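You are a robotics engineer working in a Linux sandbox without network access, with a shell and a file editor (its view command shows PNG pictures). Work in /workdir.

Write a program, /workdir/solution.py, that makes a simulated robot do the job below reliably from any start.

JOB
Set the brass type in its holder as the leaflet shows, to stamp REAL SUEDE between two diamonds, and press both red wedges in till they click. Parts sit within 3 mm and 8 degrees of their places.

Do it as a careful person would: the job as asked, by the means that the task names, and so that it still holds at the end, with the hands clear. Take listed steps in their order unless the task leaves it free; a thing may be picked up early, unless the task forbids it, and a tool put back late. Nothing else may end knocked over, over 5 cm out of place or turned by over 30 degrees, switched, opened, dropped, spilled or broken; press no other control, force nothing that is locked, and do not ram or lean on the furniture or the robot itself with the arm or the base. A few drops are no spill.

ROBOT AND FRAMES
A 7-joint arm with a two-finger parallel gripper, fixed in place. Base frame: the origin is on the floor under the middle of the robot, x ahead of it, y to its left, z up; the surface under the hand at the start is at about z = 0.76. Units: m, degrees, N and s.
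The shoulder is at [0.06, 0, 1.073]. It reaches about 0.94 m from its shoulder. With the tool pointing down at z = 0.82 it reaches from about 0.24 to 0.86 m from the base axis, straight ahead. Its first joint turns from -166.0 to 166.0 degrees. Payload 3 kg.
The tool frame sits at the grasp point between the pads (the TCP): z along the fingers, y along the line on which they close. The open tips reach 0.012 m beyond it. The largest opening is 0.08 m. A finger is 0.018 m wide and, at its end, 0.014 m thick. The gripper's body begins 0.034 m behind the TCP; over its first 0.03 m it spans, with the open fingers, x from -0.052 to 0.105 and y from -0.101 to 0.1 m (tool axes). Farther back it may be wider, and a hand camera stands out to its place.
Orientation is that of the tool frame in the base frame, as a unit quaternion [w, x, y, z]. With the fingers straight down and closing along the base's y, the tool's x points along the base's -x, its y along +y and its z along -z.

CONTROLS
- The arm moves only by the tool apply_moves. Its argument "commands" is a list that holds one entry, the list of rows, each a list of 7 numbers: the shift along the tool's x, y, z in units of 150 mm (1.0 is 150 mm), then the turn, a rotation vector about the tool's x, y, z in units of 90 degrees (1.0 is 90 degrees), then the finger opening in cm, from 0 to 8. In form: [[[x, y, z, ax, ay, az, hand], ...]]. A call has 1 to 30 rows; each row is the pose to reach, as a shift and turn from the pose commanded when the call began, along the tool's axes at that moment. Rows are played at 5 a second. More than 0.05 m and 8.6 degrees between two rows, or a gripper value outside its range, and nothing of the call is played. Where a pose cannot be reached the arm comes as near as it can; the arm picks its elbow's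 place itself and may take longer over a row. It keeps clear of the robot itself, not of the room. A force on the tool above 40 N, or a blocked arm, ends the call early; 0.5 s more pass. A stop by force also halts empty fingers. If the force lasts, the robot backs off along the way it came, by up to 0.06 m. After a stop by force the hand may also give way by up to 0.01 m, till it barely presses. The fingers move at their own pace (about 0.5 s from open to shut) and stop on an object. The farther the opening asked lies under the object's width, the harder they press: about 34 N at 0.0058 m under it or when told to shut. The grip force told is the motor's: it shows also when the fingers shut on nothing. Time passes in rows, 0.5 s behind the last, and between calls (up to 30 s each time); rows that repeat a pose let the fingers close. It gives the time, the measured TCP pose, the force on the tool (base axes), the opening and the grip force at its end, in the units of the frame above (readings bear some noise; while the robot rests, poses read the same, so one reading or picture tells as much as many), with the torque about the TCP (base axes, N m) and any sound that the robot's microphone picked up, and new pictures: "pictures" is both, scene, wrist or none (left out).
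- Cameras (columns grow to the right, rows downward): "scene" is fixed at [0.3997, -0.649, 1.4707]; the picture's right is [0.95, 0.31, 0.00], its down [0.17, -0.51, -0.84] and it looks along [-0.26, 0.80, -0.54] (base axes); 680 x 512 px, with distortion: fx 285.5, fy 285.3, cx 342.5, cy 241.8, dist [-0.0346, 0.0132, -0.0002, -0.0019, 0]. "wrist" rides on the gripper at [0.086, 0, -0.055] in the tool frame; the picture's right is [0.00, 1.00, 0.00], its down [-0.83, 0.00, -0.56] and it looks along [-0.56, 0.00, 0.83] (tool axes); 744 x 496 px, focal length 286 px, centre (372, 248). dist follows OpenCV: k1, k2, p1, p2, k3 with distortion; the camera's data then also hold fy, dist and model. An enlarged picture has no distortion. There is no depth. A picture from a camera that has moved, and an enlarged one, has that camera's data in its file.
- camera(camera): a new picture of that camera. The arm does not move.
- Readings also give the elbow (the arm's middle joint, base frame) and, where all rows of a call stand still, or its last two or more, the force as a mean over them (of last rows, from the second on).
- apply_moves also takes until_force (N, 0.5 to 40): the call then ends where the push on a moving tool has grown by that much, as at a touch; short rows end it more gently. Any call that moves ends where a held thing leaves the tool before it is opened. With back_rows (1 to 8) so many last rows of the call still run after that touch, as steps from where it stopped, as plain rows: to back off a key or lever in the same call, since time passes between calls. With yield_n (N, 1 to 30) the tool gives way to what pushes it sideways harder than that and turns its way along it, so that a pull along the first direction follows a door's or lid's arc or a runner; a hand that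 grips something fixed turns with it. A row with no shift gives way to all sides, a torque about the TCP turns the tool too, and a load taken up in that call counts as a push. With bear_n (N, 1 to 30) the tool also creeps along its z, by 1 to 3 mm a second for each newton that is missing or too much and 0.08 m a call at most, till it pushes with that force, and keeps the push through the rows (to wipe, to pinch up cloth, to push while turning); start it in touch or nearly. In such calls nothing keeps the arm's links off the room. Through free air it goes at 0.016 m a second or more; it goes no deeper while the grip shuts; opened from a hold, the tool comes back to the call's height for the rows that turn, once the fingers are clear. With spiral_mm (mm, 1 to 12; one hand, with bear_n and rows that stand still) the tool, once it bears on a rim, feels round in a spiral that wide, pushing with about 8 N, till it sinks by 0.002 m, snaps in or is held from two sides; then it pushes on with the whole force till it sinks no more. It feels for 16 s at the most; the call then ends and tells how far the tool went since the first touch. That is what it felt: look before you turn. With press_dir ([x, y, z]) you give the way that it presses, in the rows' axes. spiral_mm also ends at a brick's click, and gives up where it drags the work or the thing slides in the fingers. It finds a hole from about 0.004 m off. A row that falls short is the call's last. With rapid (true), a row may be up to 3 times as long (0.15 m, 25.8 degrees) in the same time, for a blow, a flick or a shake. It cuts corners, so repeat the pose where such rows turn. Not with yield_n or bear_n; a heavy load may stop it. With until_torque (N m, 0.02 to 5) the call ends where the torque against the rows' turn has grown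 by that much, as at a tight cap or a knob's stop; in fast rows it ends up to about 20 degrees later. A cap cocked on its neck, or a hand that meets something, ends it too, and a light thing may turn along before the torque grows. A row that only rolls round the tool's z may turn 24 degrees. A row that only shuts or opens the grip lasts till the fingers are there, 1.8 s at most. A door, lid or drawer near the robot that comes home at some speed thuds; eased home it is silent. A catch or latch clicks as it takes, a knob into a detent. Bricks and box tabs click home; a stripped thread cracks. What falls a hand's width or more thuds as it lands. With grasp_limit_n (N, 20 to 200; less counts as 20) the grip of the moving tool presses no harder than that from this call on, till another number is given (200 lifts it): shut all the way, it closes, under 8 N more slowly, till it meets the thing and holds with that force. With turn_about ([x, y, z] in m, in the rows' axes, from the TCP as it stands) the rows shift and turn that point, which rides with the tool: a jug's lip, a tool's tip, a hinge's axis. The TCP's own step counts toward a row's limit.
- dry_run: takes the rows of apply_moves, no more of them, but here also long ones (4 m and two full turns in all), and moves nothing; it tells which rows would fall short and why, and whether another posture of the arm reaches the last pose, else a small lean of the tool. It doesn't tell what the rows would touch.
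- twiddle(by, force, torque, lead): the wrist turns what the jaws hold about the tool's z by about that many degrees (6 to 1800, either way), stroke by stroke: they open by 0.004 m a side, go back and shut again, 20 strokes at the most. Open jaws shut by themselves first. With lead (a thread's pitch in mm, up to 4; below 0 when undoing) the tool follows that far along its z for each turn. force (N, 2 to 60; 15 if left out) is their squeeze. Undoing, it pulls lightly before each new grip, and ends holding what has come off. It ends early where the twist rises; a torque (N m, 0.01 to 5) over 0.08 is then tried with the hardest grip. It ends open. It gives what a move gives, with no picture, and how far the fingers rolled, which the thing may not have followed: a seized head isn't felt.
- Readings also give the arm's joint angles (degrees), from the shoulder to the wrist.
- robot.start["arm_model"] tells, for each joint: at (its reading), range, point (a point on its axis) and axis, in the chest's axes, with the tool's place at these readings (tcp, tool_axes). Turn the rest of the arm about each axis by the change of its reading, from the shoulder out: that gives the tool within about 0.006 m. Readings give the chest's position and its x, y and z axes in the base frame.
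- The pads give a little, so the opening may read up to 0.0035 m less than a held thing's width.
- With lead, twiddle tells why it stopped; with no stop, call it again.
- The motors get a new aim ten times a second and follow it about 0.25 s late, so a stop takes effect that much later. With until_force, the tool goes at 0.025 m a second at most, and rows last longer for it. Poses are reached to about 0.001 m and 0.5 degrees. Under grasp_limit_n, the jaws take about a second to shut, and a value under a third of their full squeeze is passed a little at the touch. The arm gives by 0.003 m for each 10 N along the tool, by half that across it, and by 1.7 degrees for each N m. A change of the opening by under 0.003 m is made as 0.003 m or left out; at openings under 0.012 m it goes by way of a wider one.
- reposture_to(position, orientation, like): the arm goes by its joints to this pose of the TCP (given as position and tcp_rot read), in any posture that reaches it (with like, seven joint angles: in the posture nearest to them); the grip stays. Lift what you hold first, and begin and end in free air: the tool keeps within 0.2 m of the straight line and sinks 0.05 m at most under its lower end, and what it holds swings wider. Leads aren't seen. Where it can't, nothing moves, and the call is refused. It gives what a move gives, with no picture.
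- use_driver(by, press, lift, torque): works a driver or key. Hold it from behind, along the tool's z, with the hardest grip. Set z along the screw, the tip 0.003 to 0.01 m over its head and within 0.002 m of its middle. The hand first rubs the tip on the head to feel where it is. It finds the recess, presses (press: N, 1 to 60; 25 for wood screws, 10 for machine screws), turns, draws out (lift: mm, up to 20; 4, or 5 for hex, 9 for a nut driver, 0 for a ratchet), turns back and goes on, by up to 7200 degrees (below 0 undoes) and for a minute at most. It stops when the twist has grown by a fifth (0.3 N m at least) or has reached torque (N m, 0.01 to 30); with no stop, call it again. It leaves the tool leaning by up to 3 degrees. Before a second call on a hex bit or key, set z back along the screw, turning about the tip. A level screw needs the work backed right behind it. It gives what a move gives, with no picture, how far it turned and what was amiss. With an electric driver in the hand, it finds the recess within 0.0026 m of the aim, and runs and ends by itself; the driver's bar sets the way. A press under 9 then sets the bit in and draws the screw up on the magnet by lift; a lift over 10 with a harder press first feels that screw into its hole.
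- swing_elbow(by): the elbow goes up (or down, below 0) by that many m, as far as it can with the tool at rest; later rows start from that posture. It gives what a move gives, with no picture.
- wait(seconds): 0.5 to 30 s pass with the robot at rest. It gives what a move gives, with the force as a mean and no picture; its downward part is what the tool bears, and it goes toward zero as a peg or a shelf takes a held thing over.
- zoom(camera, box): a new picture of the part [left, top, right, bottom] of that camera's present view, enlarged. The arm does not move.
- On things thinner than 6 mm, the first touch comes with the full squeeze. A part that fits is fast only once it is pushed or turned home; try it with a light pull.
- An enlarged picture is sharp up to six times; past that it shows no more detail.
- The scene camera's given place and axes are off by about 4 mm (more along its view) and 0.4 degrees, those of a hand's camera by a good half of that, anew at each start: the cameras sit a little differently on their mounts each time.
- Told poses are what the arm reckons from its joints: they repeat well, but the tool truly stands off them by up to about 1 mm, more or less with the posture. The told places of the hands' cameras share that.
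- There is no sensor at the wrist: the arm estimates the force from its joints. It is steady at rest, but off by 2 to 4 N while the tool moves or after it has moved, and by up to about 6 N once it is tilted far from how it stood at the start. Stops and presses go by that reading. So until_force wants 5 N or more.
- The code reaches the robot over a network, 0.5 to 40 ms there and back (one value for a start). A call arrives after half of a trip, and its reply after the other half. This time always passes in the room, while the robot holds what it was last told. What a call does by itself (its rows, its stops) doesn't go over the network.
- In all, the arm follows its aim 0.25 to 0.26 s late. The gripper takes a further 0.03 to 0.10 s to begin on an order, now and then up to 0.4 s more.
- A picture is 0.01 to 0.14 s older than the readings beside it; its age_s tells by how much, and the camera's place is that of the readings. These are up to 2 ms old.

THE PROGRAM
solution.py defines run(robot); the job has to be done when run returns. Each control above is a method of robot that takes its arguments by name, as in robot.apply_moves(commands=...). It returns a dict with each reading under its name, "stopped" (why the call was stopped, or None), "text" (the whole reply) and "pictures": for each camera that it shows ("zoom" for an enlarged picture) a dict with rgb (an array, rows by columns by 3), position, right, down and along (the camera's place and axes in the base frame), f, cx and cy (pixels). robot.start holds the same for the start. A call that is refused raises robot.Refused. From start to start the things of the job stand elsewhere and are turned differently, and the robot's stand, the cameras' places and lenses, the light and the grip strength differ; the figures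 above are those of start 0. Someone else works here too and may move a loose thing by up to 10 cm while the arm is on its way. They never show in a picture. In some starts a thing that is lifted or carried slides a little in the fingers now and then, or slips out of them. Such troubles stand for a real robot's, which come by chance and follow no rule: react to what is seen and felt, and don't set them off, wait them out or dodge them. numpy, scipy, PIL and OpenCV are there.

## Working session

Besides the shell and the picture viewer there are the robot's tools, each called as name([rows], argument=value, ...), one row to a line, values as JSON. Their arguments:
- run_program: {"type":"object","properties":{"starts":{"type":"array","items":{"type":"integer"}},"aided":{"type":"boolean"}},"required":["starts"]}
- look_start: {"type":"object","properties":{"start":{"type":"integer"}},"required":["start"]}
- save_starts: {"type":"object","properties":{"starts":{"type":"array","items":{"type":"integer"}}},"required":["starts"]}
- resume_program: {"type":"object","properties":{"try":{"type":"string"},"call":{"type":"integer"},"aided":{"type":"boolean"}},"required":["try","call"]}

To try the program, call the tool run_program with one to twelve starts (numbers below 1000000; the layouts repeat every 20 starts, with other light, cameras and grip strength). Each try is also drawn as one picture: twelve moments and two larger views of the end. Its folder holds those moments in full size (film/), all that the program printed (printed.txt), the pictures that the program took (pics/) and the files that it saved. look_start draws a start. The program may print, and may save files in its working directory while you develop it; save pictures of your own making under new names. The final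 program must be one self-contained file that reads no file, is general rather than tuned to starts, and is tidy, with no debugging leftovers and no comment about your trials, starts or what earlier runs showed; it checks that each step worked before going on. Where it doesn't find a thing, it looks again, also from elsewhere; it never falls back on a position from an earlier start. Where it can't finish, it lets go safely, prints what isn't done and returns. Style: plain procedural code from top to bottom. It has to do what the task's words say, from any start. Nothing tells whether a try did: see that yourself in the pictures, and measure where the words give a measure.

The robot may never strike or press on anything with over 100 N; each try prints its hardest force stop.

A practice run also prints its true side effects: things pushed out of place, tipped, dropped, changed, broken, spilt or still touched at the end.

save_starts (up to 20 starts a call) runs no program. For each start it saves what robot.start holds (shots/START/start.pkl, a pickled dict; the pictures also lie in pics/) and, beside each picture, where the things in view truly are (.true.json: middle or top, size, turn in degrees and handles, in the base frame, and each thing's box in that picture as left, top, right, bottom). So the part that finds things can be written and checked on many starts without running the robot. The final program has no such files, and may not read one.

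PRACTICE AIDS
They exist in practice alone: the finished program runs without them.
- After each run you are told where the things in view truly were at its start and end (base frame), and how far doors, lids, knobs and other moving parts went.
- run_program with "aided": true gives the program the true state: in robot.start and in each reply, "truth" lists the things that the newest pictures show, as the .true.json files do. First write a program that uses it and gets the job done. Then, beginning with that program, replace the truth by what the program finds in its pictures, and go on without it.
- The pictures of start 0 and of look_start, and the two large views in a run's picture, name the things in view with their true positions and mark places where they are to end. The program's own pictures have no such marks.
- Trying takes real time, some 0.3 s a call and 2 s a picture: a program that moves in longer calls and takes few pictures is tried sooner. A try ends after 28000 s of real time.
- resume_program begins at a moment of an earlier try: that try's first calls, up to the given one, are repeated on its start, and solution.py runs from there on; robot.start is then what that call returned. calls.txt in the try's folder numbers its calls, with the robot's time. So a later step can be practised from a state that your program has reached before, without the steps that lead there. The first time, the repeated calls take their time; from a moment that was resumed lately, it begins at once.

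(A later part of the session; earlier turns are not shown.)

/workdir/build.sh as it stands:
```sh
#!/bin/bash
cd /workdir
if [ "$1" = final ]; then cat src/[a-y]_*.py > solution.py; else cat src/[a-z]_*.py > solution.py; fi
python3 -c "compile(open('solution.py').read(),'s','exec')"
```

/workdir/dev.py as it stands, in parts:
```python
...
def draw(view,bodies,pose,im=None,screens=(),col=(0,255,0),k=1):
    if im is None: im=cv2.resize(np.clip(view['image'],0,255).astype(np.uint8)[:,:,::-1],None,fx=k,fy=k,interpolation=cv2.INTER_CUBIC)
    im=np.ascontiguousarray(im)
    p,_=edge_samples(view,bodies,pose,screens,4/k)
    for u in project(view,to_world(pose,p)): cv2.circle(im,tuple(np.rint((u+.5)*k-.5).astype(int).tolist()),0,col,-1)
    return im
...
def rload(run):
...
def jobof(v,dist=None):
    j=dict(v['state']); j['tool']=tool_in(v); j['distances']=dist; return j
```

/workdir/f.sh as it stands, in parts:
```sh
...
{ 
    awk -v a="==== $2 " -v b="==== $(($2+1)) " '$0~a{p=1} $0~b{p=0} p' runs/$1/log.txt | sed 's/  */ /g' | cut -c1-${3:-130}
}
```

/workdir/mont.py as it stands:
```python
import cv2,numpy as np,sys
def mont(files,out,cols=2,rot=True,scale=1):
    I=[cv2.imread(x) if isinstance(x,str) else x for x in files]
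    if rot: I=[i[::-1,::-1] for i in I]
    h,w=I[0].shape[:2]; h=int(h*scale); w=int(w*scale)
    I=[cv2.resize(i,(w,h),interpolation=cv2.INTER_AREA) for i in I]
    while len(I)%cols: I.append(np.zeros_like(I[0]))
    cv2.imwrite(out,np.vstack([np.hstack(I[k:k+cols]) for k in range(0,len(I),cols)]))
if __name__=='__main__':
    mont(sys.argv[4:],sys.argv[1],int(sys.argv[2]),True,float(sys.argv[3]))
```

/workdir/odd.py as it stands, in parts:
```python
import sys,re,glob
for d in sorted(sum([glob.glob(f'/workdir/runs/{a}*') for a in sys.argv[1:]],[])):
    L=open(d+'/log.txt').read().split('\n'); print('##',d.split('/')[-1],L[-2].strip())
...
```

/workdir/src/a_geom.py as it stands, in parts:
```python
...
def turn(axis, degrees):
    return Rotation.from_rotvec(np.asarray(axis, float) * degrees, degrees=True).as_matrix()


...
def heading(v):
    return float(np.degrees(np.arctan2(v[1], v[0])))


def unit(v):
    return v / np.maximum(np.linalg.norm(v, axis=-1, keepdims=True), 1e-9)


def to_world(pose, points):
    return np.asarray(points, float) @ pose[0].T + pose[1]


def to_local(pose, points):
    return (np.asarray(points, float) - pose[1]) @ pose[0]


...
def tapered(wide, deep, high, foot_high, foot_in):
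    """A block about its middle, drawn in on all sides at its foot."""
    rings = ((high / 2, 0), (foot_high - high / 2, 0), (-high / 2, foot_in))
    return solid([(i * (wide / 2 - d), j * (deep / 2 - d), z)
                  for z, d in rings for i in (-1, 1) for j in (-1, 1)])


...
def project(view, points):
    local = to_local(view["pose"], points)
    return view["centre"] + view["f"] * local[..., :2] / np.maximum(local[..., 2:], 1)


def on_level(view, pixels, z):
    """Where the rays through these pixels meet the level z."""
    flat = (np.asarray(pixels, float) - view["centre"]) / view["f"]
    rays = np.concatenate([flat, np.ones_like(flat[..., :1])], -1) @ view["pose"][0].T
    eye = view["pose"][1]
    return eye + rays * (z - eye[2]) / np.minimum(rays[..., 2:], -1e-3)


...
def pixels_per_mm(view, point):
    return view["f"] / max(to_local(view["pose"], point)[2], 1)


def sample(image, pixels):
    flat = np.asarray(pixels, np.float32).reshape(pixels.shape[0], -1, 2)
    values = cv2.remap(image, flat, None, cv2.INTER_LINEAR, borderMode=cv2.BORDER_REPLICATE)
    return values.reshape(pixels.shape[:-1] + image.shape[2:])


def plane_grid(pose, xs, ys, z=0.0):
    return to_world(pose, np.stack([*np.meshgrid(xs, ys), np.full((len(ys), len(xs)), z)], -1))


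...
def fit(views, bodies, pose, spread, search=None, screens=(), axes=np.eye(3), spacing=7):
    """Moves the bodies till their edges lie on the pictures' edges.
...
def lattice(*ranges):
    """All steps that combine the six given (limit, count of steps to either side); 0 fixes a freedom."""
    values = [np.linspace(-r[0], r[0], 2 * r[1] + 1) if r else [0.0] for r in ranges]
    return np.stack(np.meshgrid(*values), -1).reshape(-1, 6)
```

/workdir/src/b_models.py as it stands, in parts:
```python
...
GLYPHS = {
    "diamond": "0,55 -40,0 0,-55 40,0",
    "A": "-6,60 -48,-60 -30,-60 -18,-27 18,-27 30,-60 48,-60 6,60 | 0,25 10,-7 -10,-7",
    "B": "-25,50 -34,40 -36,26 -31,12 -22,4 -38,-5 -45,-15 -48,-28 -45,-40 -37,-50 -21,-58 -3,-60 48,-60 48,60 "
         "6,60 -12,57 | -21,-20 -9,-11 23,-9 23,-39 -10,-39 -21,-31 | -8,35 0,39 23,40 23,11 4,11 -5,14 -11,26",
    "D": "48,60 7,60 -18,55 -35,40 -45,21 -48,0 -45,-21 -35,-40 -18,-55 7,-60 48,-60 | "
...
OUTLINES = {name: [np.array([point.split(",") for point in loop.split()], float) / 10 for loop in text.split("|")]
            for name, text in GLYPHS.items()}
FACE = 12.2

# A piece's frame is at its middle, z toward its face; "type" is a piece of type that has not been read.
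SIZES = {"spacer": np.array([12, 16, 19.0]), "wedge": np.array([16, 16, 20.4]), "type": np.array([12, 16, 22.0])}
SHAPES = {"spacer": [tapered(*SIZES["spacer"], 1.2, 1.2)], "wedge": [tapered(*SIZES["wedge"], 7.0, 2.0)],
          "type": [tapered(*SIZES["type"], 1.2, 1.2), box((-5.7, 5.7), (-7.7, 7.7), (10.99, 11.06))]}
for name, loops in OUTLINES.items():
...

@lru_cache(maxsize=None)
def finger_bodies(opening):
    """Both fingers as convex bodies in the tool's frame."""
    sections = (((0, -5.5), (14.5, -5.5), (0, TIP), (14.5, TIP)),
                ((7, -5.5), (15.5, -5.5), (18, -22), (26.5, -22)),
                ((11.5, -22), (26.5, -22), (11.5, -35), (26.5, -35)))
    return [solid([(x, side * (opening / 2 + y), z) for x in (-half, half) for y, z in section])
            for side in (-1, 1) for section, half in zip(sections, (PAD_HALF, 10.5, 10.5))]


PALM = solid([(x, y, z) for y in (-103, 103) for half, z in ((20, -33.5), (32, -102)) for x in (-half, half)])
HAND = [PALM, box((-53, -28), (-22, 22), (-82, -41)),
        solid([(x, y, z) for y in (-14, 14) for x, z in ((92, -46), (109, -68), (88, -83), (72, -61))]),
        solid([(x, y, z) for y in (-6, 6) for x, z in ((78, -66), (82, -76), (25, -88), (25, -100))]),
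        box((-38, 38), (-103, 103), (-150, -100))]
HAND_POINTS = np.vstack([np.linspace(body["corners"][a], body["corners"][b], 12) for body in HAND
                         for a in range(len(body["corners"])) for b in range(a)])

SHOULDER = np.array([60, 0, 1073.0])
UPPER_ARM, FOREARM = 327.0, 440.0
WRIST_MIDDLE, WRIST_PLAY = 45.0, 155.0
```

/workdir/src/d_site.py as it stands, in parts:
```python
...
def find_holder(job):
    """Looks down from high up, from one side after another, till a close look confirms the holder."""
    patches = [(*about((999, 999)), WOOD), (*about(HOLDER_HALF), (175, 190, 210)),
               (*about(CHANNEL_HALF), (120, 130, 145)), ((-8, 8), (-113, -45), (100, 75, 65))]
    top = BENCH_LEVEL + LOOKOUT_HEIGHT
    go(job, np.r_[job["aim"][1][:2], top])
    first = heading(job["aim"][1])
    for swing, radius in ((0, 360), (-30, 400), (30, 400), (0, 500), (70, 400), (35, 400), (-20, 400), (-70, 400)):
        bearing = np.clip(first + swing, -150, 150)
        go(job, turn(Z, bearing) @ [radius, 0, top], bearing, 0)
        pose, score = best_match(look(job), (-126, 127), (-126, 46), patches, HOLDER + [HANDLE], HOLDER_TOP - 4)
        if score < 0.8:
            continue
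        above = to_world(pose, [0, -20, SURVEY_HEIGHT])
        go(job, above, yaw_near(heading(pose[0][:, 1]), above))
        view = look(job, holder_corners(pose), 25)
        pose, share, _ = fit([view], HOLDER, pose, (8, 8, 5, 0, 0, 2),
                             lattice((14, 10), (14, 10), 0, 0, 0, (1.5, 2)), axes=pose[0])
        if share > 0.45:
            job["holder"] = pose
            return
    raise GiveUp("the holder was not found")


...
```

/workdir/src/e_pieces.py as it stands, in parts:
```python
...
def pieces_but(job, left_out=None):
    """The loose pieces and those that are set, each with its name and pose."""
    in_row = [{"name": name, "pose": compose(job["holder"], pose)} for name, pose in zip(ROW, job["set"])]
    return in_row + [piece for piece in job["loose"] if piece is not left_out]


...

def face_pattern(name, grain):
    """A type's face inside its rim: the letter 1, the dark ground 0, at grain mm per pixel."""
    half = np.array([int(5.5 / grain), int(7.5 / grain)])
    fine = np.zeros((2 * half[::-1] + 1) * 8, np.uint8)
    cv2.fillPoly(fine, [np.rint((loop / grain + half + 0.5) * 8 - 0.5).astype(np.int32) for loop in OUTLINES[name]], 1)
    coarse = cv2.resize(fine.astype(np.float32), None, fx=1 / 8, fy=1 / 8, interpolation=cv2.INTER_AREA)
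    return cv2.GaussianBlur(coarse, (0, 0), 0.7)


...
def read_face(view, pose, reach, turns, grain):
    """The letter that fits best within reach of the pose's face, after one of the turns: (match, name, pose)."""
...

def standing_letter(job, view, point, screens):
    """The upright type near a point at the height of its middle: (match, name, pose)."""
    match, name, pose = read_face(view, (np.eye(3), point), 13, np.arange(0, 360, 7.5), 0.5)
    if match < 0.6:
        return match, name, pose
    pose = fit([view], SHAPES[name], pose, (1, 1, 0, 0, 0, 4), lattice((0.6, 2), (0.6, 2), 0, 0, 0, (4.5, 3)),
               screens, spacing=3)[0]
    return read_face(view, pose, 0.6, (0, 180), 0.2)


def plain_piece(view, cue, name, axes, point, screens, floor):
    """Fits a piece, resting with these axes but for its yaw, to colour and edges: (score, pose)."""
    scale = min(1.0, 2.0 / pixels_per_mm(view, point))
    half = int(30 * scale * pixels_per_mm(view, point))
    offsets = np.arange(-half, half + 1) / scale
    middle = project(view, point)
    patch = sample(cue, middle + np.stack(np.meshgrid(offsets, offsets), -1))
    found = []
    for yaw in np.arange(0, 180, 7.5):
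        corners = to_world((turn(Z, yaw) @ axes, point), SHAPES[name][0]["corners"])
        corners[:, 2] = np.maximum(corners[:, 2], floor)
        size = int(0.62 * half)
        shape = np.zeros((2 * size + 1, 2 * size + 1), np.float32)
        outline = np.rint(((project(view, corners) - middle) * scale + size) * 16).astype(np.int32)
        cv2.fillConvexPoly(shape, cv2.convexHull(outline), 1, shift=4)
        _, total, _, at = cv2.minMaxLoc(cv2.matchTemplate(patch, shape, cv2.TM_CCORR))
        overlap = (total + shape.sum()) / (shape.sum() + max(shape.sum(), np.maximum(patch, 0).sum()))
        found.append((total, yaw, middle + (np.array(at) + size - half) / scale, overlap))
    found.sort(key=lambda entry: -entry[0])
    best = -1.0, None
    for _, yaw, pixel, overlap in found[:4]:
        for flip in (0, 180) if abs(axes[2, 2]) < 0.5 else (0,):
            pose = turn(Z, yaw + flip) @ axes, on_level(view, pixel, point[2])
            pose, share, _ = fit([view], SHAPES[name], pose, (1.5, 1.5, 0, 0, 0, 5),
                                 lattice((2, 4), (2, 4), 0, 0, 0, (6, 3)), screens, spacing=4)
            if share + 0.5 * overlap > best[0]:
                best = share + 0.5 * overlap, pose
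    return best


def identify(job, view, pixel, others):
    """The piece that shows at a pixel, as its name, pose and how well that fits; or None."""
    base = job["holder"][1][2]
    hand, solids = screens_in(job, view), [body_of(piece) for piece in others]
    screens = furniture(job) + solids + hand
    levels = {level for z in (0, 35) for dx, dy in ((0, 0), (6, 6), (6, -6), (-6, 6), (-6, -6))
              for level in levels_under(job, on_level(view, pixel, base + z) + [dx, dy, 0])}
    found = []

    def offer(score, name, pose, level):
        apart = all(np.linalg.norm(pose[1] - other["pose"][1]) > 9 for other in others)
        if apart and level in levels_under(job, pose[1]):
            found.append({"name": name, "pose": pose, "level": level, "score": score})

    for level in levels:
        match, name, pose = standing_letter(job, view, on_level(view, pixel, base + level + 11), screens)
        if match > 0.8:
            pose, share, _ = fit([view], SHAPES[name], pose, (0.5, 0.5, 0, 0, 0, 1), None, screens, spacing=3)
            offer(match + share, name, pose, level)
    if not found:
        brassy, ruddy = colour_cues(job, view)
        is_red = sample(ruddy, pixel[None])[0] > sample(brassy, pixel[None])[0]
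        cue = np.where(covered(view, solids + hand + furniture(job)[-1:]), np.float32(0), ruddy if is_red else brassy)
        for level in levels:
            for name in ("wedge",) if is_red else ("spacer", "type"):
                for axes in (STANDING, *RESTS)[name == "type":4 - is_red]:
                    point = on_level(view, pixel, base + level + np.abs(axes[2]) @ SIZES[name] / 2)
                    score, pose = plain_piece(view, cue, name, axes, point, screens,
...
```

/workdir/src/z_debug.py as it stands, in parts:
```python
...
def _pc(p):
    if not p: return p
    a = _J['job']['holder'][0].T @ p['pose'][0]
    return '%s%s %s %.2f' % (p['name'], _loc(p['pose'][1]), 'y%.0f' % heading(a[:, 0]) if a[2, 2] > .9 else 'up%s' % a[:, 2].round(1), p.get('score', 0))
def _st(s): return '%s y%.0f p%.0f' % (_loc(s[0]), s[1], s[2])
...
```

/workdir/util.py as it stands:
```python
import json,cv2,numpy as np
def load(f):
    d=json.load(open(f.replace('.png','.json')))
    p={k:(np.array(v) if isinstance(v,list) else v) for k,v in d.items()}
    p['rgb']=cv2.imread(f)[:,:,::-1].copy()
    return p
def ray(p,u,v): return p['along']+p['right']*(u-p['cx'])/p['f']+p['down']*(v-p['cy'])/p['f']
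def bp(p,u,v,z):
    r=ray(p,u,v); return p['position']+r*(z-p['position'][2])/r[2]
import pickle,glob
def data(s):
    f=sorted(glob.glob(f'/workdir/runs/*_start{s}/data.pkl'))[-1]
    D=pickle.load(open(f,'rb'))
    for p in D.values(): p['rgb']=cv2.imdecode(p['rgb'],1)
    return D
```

View /workdir/pics/m.png

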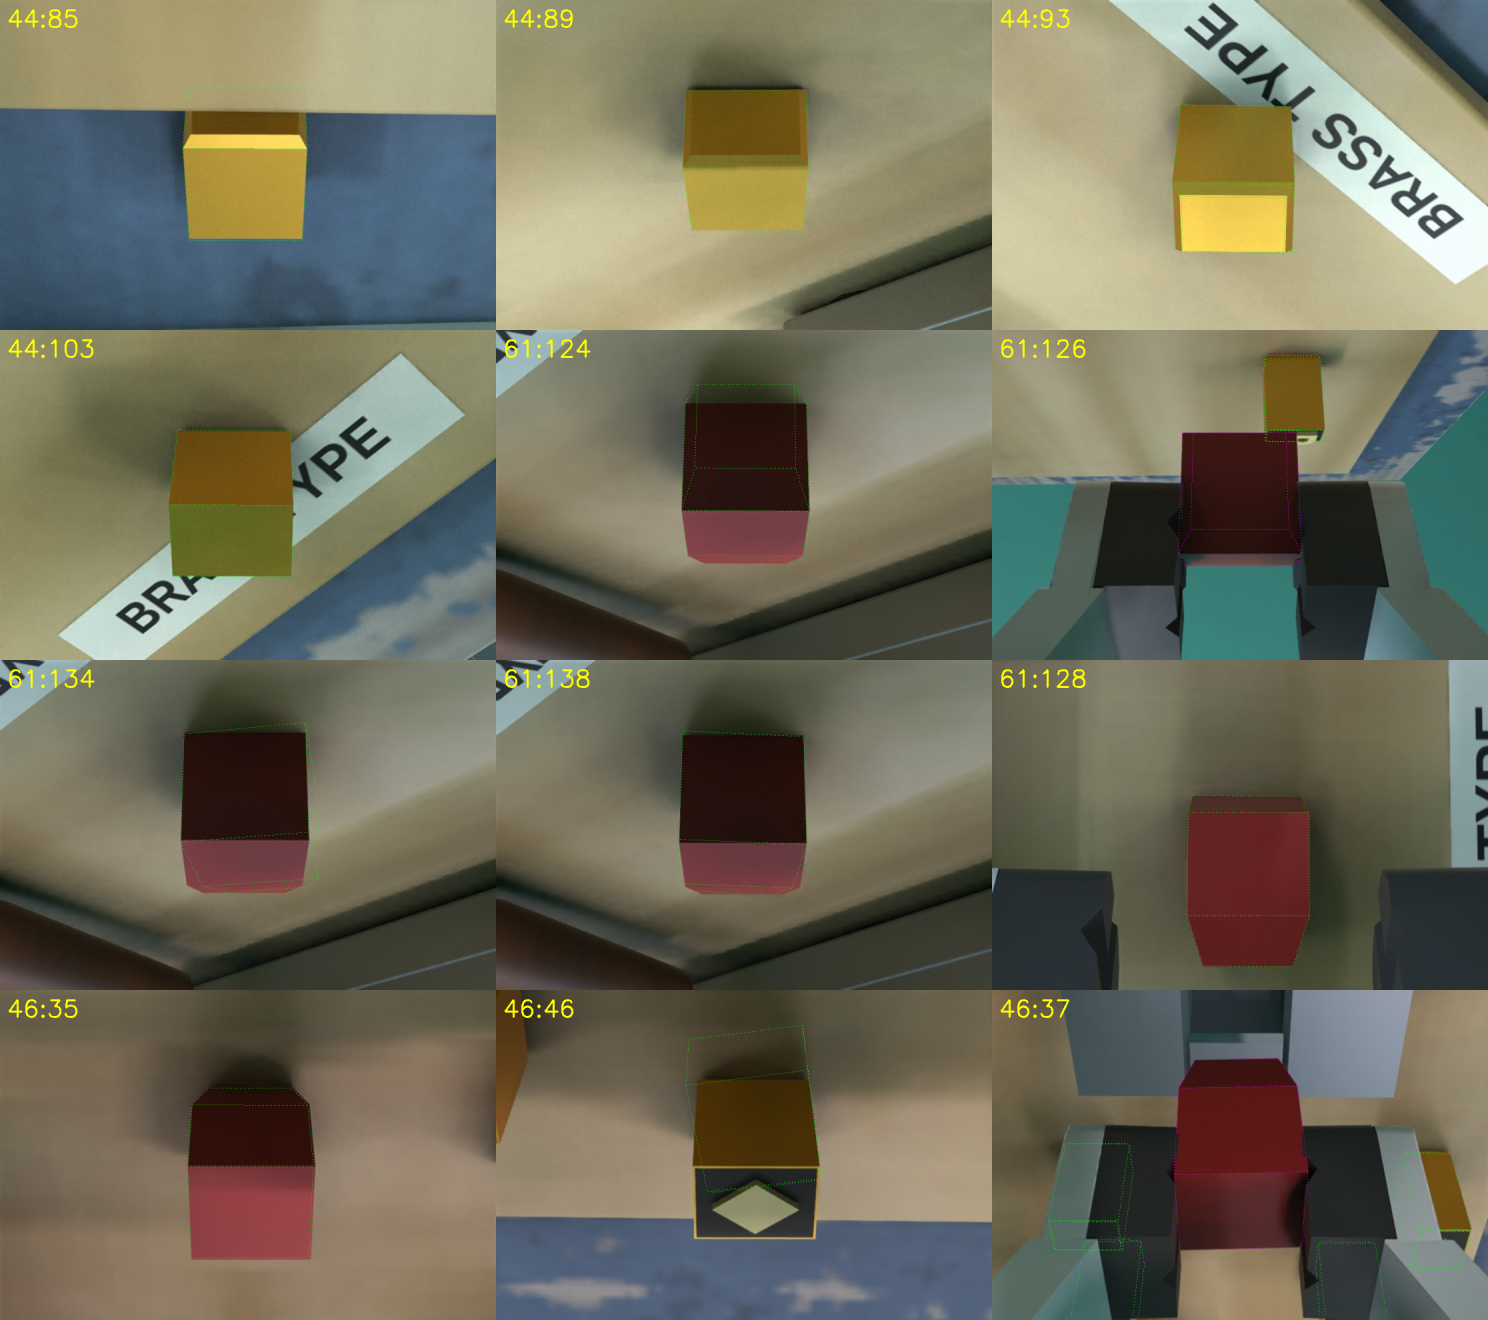

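```bash
cd /workdir && cat > t20.py <<'EOF'
from dev import *
V,dist=rload('017_start46'); v=V[46]; j=jobof(v); 
p=min(j['loose'],key=lambda p:np.linalg.norm(project(v,p['pose'][1])-v['image'].shape[1::-1]/np.array(2)))
print(p['name'],to_local(j['holder'],p['pose'][1]),p['score'])
pt=on_level(v,project(v,p['pose'][1]),j['holder'][1][2]+11)
r=read_face(v,(np.eye(3),pt),13,np.arange(0,360,7.5),.5); print(r[:2],to_local(j['holder'],r[2][1]),heading(r[2][0][:,0]))
r=standing_letter(j,v,pt,[]); print(r[:2],to_local(j['holder'],r[2][1]),heading(r[2][0][:,0]))
a=draw(v,SHAPES['diamond'],r[2],k=1)
V,dist=rload('017_start44'); v=V[93]; j=jobof(V[94]); p=j['loose'][-1]
b=draw(v,SHAPES['spacer'],p['pose'],k=3)[300:1250,600:1650]
mont([cv2.resize(a[100:400,200:550],(1050,950)),b],'pics/m.png',2,False,.7)
EOF
python3 t20.py
```

```text
diamond [161.49  47.13  10.14] 1.7295101707675422
(0.7907674908638, 'diamond') [150.31  60.64  11.  ] -142.5
(0.7494277358055115, 'diamond') [150.45  60.41  11.  ] 33.764053906999294
```

View /workdir/pics/m.png

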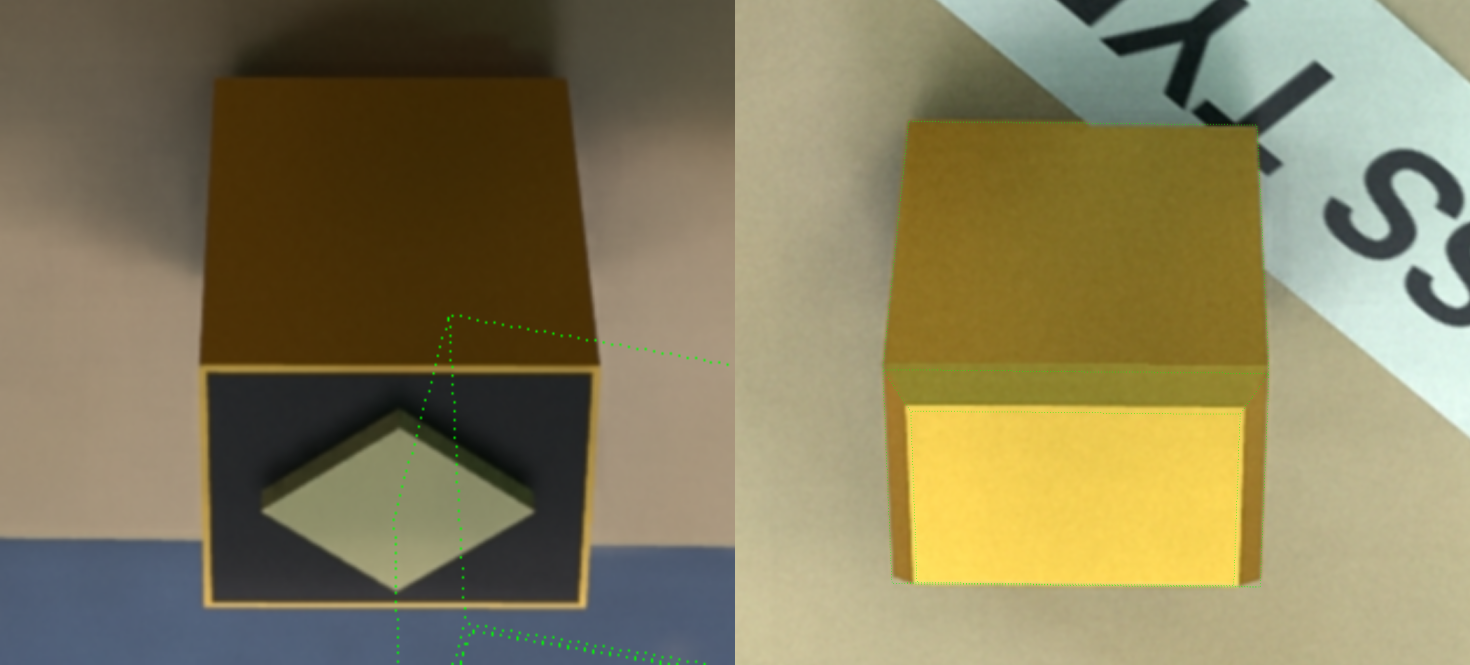

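```bash
cd /workdir && cat > t21.py <<'EOF'
from dev import *
V,dist=rload('017_start44')
for c in (.8,.9,1.0,1.1,1.2):
  for h in (c,1.2,1.5):
    o=[]
    for k,fl in ((93,0),(95,0),(89,1),(99,0)):
        v=V[k]; j=jobof(V[k+1]); p=j['loose'][-1]; pose=p['pose']
        if fl: pose=turn(Z,180)@pose[0],pose[1]
        o.append(fit([v],[tapered(12,16,19,h,c)],pose,(1,1,.5,0,0,2),lattice((1.5,5),(1.5,5),0,0,0,0),spacing=4)[1])
    print(c,h,np.array(o),np.mean(o).round(3))
EOF
python3 t21.py | sort -k7 | awk '{print}' | head -15
```

```text
0.8 0.8 [0.55 0.6  0.51 0.81] 0.617
1.2 1.2 [0.52 0.64 0.59 0.89] 0.659
1.2 1.2 [0.52 0.64 0.59 0.89] 0.659
0.8 1.2 [0.58 0.61 0.59 0.89] 0.665
0.9 0.9 [0.68 0.68 0.58 0.82] 0.689
0.8 1.5 [0.58 0.72 0.6  0.94] 0.71
1.1 1.1 [0.65 0.71 0.63 0.86] 0.714
1.2 1.5 [0.58 0.73 0.62 0.94] 0.717
1.1 1.2 [0.64 0.72 0.67 0.89] 0.73
0.9 1.2 [0.68 0.71 0.72 0.89] 0.75
1.0 1.0 [0.76 0.75 0.67 0.83] 0.755
1.0 1.2 [0.77 0.77 0.77 0.89] 0.801
0.9 1.5 [0.76 0.81 0.74 0.94] 0.812
1.1 1.5 [0.74 0.83 0.76 0.94] 0.815
1.0 1.5 [0.86 0.88 0.85 0.94] 0.883
```

```bash
cd /workdir && cat > t21.py <<'EOF'
from dev import *
from itertools import product
def scan(cases,params):
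    R=[]
    for P in params:
        o=[]
        for v,pose in cases:
            o.append(fit([v],[tapered(*P)],pose,(1,1,.7,0,0,2),lattice((1.5,5),(1.5,5),(.6,1),0,0,0),spacing=4)[1])
        R.append((np.mean(o).round(3),P,np.array(o)))
    for r in sorted(R,key=lambda r:-r[0])[:4]: print(*r)
def case(run,k,fl=0):
    V,_=rload(run); p=jobof(V[k+1])['loose'][-1]['pose']
    return V[k],((turn(Z,180)@p[0],p[1]) if fl else p)
scan([case('017_start44',*a) for a in ((93,0),(95,0),(89,1),(99,0),(103,0))],[(12,16,H,h,1.0) for H in (18.6,19,19.4) for h in (1.4,1.5,1.6,1.8,2)])
scan([case('017_start61',k) for k in (120,130,136,142)]+[case('017_start46',41),case('016_start41',33)],[(16,16,H,h,c) for H in (19.6,20,20.4,20.8) for h in (6,6.5,7,7.5,8) for c in (1.8,2,2.2,2.5)])
EOF
python3 t21.py
```

```text
0.893 (12, 16, 19, 1.5, 1.0) [0.86 0.88 0.85 0.94 0.94]
0.888 (12, 16, 19, 1.6, 1.0) [0.86 0.86 0.86 0.93 0.93]
0.872 (12, 16, 19, 1.4, 1.0) [0.84 0.83 0.83 0.93 0.93]
0.835 (12, 16, 18.6, 1.4, 1.0) [0.84 0.84 0.77 0.89 0.83]
0.901 (16, 16, 20.4, 7, 2) [0.89 0.89 0.86 0.9  0.92 0.95]
0.836 (16, 16, 20.4, 7, 1.8) [0.84 0.84 0.82 0.82 0.86 0.84]
0.826 (16, 16, 20, 6.5, 1.8) [0.79 0.8  0.79 0.87 0.87 0.84]
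0.808 (16, 16, 20.8, 7.5, 2.2) [0.76 0.77 0.77 0.84 0.88 0.82]
```

```bash
cd /workdir && python3 - <<'EOF'
def rep(a,b):
    global s
    assert s.count(a)==1,(a,s.count(a)); s=s.replace(a,b)
p='src/b_models.py'; s=open(p).read()
rep('SIZES["spacer"], 1.2, 1.2)','SIZES["spacer"], 1.5, 1.0)'); rep('SIZES["type"], 1.2, 1.2)','SIZES["type"], 1.5, 1.0)')
open(p,'w').write(s)
p='src/e_pieces.py'; s=open(p).read()
a=s.index('def face_pattern'); b=s.index('def standing_letter')
s=s[:a]+'''@lru_cache(maxsize=None)
def face_pattern(name, grain):
    """A type's face out to 12 mm from its middle: the letter 1, the dark ground 0, at grain mm per pixel."""
    half = round(12 / grain)
    fine = np.zeros(((2 * half + 1) * 8,) * 2, np.uint8)
    cv2.fillPoly(fine, [np.rint((loop / grain + half + 0.5) * 8 - 0.5).astype(np.int32) for loop in OUTLINES[name]], 1)
    coarse = cv2.resize(fine.astype(np.float32), None, fx=1 / 8, fy=1 / 8, interpolation=cv2.INTER_AREA)
    return cv2.GaussianBlur(coarse, (0, 0), 0.7)


def read_face(view, pose, reach, turns, grain):
    """The letter that fits best within reach of the pose's face, after one of the turns: (match, name, pose)."""
    best = -1.0, "type", pose
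    play, half = round(reach / grain), round(12 / grain)
    for angle in turns:
        frame = pose[0] @ turn(Z, angle), pose[1]
        eye = to_local(frame, view["pose"][1])
        parallax = np.clip(RELIEF * eye[:2] / max(eye[2] - FACE, 1), -3, 3)
        low, high = np.rint((parallax + np.outer([-1, 1], [5.2, 7.2])) / grain).astype(int)
        xs, ys = (np.arange(first - play, last + play + 1) * grain for first, last in zip(low, high))
        face = np.ascontiguousarray(sample(view["image"], project(view, plane_grid(frame, xs, ys, FACE)))[..., 1])
        for name in GLYPHS:
            pattern = face_pattern(name, grain)[half + low[1]:half + high[1] + 1, half + low[0]:half + high[0] + 1]
            _, match, _, at = cv2.minMaxLoc(cv2.matchTemplate(face, pattern, cv2.TM_CCOEFF_NORMED))
            if match > best[0]:
                best = match, name, (frame[0], to_world(frame, np.r_[np.subtract(at, play) * grain, 0]))
    return best


'''+s[b:]
a=s.index('    found = []\n    for yaw in np.arange(0, 180, 7.5):'); b=s.index('def identify')
s=s[:a]+'''    found, lying = [], abs(axes[2, 2]) < 0.5
    for yaw in np.arange(0, 360 if lying else 180, 7.5):
        corners = to_world((turn(Z, yaw) @ axes, point), SHAPES[name][0]["corners"])
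        corners[:, 2] = np.maximum(corners[:, 2], floor)
        size = int(0.62 * half)
        shape = np.zeros((2 * size + 1, 2 * size + 1), np.float32)
        outline = np.rint(((project(view, corners) - middle) * scale + size) * 16).astype(np.int32)
        cv2.fillConvexPoly(shape, cv2.convexHull(outline), 1, shift=4)
        _, total, _, at = cv2.minMaxLoc(cv2.matchTemplate(patch, shape, cv2.TM_CCORR))
        overlap = (total + shape.sum()) / (shape.sum() + max(shape.sum(), np.maximum(patch, 0).sum()))
        found.append((total, yaw, middle + (np.array(at) + size - half) / scale, overlap))
    ray = unit(point - view["pose"][1])
    search = lattice((2.5 / max(-ray[2], 0.35), 6), (2, 4), 0, 0, 0, (6, 3))
    best = -1.0, None
    for _, yaw, pixel, overlap in sorted(found, key=lambda entry: -entry[0])[:4]:
        for flip in (0, 180) if lying else (0,):
            pose = turn(Z, yaw + flip) @ axes, on_level(view, pixel, point[2])
            pose, share, matches = fit([view], SHAPES[name], pose, (3, 1.5, 0.05, 0, 0, 5), search, screens,
                                       turn(Z, heading(ray)), 4)
            length = sum(len(match[1]) for match in matches) * 4 / pixels_per_mm(view, point)
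            score = 0.3 + (share - 0.3) * np.sqrt(length / 100) + 0.5 * overlap
            if score > best[0]:
                best = score, pose
    return best


'''+s[b:]
open(p,'w').write(s)
p='src/b_models.py'; s=open(p).read()
rep('FACE = 12.2\n','FACE, RELIEF = 12.2, 1.15\n')
open(p,'w').write(s)
EOF
cat > t22.py <<'EOF'
# re-run identify on all logged inspections
from dev import *
import re,sys
from multiprocessing import Pool
def pc(j,p):
    if not p: return 'None'
    a=j['holder'][0].T@p['pose'][0]
    return '%s%s %s %.2f'%(p['name'],to_local(j['holder'],p['pose'][1]).round(1),'y%.0f'%heading(a[:,0]) if a[2,2]>.9 else 'up%s'%a[:,2].round(1),p['score'])
def one(d):
    r=d.split('/')[-1]; V,_=rload(r); out=[]; sc=[]
    for m in re.finditer(r'inspect -> v(\d+) (.*)',open(d+'/log.txt').read()):
        k=int(m.group(1)); 
        if V[k]['f']<400 or 'None' in m.group(2): k+=1
        v=V[k]; j=jobof(v); c=np.array(v['image'].shape[1::-1])/2
        p=min(j['loose'],key=lambda p:np.linalg.norm(project(v,p['pose'][1])-c))
        t=time.time(); q=identify(j,v,project(v,p['pose'][1]),pieces_but(j,p)); t=time.time()-t
        n=jobof(V[k+1])['loose'][-1]
        same=q and q['name']==n['name'] and np.linalg.norm(q['pose'][1]-n['pose'][1])<.8 and q['pose'][0][:,2]@n['pose'][0][:,2]>.99
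        if not same or q['score']<(1.5 if q['name'] in GLYPHS else 1.1): out.append(f'{r[-2:]}:{k} was {m.group(2)[:48]} now {pc(j,q)} {t:.1f}s')
        sc.append(q['score'] if q else 0)
    return re.sub(' +',' ','\n'.join(out+[f'{r} n={len(sc)}']))
with Pool(2) as P:
    for o in P.imap(one,sorted(sum([glob.glob(f'/workdir/runs/{a}*') for a in sys.argv[1:]],[]))): print(o)
EOF
OMP_NUM_THREADS=1 python3 t22.py 015 016 017
```

```text
13:76 was spacer[284.7 29.9 9.5] y175 1.34 now L[270.9 36.5 11. ] y79 0.89 0.1s
13:80 was spacer[285.7 30.3 9.5] y175 1.31 now L[271.4 36.8 11. ] y88 0.92 0.1s
13:84 was spacer[-57.5 -87.2 9.5] y45 1.34 now L[-62.8 -97.4 11. ] y45 0.91 0.1s
015_start13 n=25
016_start41 n=14
016_start43 n=5
016_start45 n=17multiprocessing.pool.RemoteTraceback: 
"""
Traceback (most recent call last):
  File "/workdir/t22.py", line 17, in one
    n=jobof(V[k+1])['loose'][-1]
      ~~~~~~~~~~~~~~~~~~~~~~^^^^
IndexError: list index out of range
"""

The above exception was the direct cause of the following exception:

Traceback (most recent call last):
  File "/workdir/t22.py", line 23, in <module>
    for o in P.imap(one,sorted(sum([glob.glob(f'/workdir/runs/{a}*') for a in sys.argv[1:]],[]))): print(o)
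             ~~~~~~^^^^^^^^^^^^^^^^^^^^^^^^^^^^^^^^^^^^^^^^^^^^^^^^^^^^^^^^^^^^^^^^^^^^^^^^^^^^^^
IndexError: list index out of range
```

```bash
cd /workdir && python3 - <<'EOF'
def rep(a,b):
    global s
    assert s.count(a)==1,(a,s.count(a)); s=s.replace(a,b)
p='src/e_pieces.py'; s=open(p).read()
rep('''            offer(match + share, name, pose, level)
''','''            if share > 0.45:
                offer(match + share, name, pose, level)
''')
open(p,'w').write(s)
p='t22.py'; s=open(p).read()
rep("n=jobof(V[k+1])['loose'][-1]","n=(jobof(V[k+1])['loose'] or [p])[-1]")
open(p,'w').write(s)
EOF
OMP_NUM_THREADS=1 python3 t22.py 015 016 017; sed -n 1,40p t15.py
```

```text
015_start13 n=25
016_start41 n=14
016_start43 n=5
016_start45 n=17
44:34 was None now spacer[-143.2 -48.2 9.5] y175 0.26 1.6s
44:85 was spacer[322.4 31.4 -3. ] up[-1. -0. -0.] 0.93 ( now spacer[320.9 31.4 -3.1] up[1. 0. 0.] 1.14 3.7s
44:89 was spacer[ 60.4 -83.7 6. ] up[-0.7 -0.7 0. ] 1.2 now spacer[ 59.5 -84.6 5.9] up[ 0.7 0.7 -0. ] 1.39 1.8s
017_start44 n=20
46:35 was wedge[-154.7 -34. 10.2] y90 0.86 now wedge[-154.8 -34.2 10.4] y90 0.85 0.6s
46:46 was spacer[159.8 42.8 6. ] up[ 0.2 -1. 0. ] 0.6 now diamond[160.1 46.2 11. ] y90 1.87 0.1s
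46:101 was None now spacer[-214.3 -35.9 6. ] up[ 1. 0. -0.] 0.26 1.5s
017_start46 n=23
61:37 was wedge[-64.1 -89.1 8. ] up[ 0.8 0.7 -0. ] 0.84 now wedge[-59.2 -83.9 7.9] up[-0.7 -0.7 0. ] 1.32 0.7s
61:124 was wedge[-64.4 -89.2 8. ] up[ 0.7 0.7 -0. ] 0.90 now wedge[-59.5 -84.4 8.1] up[-0.7 -0.7 0. ] 1.31 0.6s
61:134 was wedge[-61.8 -85.2 8. ] up[-0.6 -0.8 0. ] 0.77 now wedge[-59.8 -85.4 7.9] up[-0.7 -0.7 0. ] 1.30 0.6s
61:138 was wedge[-58.9 -86.1 8. ] up[-0.8 -0.6 0. ] 0.94 now wedge[-59.2 -85.2 8. ] up[-0.7 -0.7 0. ] 1.32 0.6s
017_start61 n=26
017_start63 n=19
from dev import *
def mkjob(V,H,m):
    B=compose(H,(np.eye(3),np.array([0,-35,0.])))
    job={'holder':H,'board':B,'set':[],'width':80,'mount':m}
    P=np.vstack([surface_points(B,V[f'r{i}'],[V[f'x{i}'],V[f'y{i}']]) for i in (2,)]); map_obstacles(job,P)
    job['wood']=np.median(sample(V['r1']['image'],project(V['r1'],plane_grid(B,np.arange(-280,280,5.),np.arange(-90,20,5.)))),axis=(0,1))
    return job
if __name__=='__main__':
  I=[]
  for s in map(int,sys.argv[1:]):
    V,T,H,m=vload(s); job=mkjob(V,H,m); pieces=[]; t=time.time(); tried=[]
    for i in range(3):
        v=V[f's{i}']
        while True:
            sp=[p for p in unexplained(job,v,pieces) if all(np.linalg.norm(p-q)>8 for q in tried) and abs(to_local(H,p)[0]-250*(i-1))<150]
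            if not sp: break
            p=sp[0]; z=[w for n,w in V.items() if n[:2]==f'z{i}' and in_picture(w,project(w,p),70)]
            w=z[0] if z else v
            pc=identify(job,w,project(w,p),pieces)
            if pc is None or pc['score']<.6: tried.append(p); print('  rej',to_local(H,p),pc and (pc['name'],pc['score']))
            else:
                pieces.append(pc); c=pc['pose'][1]; tt=min(T,key=lambda t:np.linalg.norm(np.array(t['centre'])*1000-c))
                print(s,pc['name'],'z' if z else '-',round(pc['score'],2),to_local(H,c),'up',pc['pose'][0][:,2].round(1),'|',tt['name'],tt['tilt'],(c-np.array(tt['centre'])*1000).round(1),round(wrap(heading(pc['pose'][0][:,0])-tt['yaw'])))
    print(len(pieces),time.time()-t)
```

```bash
cd /workdir && sed -i 's/(3, 1.5, 0.05, 0, 0, 5), search/(3, 1.5, 0.2, 0, 0, 5), search/; s/(0.5, 0.5, 0, 0, 0, 1), None, screens, spacing=3)/(0.5, 0.5, 0.1, 0, 0, 1), None, screens, spacing=3)/' src/e_pieces.py && OMP_NUM_THREADS=1 python3 t22.py 015 017 | cut -c1-120; ./build.sh dev
```

```text
13:123 was E[-243. -35.1 11. ] y0 1.54 now E[-242.2 -35.2 11.9] y0 1.70 0.1s
13:147 was wedge[284.1 -35.1 10.2] y90 1.14 now wedge[284.2 -35.1 11. ] y-180 1.28 0.6s
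015_start13 n=25
44:34 was None now spacer[-143.7 -48.6 10.3] y-168 0.29 1.6s
44:85 was spacer[322.4 31.4 -3. ] up[-1. -0. -0.] 0.93 ( now spacer[321.1 31.4 -3.3] up[1. 0. 0.] 1.16 3.6s
44:89 was spacer[ 60.4 -83.7 6. ] up[-0.7 -0.7 0. ] 1.2 now spacer[ 59.6 -84.5 5.8] up[ 0.7 0.7 -0. ] 1.40 1.7s
44:95 was spacer[ -61.1 -112.3 9.5] up[ 0. -0. -1.] 1.0 now spacer[ -60.5 -111.8 9.2] up[ 0. -0. -1.] 1.37 2.9s
017_start44 n=20
46:35 was wedge[-154.7 -34. 10.2] y90 0.86 now wedge[-154.8 -35.3 11.8] y90 1.30 0.6s
46:46 was spacer[159.8 42.8 6. ] up[ 0.2 -1. 0. ] 0.6 now diamond[160. 46.4 10.7] y90 1.90 0.1s
46:72 was L[-154.9 31.4 11. ] y0 1.66 now L[-154.9 30.7 11.7] y0 1.86 0.1s
46:81 was diamond[159.7 49.2 11. ] y91 1.67 now diamond[159.8 48.5 12. ] y91 1.88 0.1s
46:101 was None now spacer[-214.3 -35.9 6. ] up[ 1. 0. -0.] 0.26 1.4s
017_start46 n=23
61:37 was wedge[-64.1 -89.1 8. ] up[ 0.8 0.7 -0. ] 0.84 now wedge[-59.1 -83.8 7.8] up[-0.7 -0.7 0. ] 1.33 0.7s
61:124 was wedge[-64.4 -89.2 8. ] up[ 0.7 0.7 -0. ] 0.90 now wedge[-59.6 -84.4 8.1] up[-0.7 -0.7 0. ] 1.31 0.7s
61:134 was wedge[-61.8 -85.2 8. ] up[-0.6 -0.8 0. ] 0.77 now wedge[-59.7 -85.3 7.8] up[-0.7 -0.7 0. ] 1.31 0.7s
61:138 was wedge[-58.9 -86.1 8. ] up[-0.8 -0.6 0. ] 0.94 now wedge[-59.2 -85.2 8. ] up[-0.7 -0.7 0. ] 1.32 0.7s
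017_start61 n=26
63:75 was spacer[-60.9 -85.3 8. ] up[-0.7 -0.7 -0. ] 0.9 now spacer[-60. -84.3 7.2] up[-0.7 -0.7 0. ] 1.31 1.6s
017_start63 n=19
```

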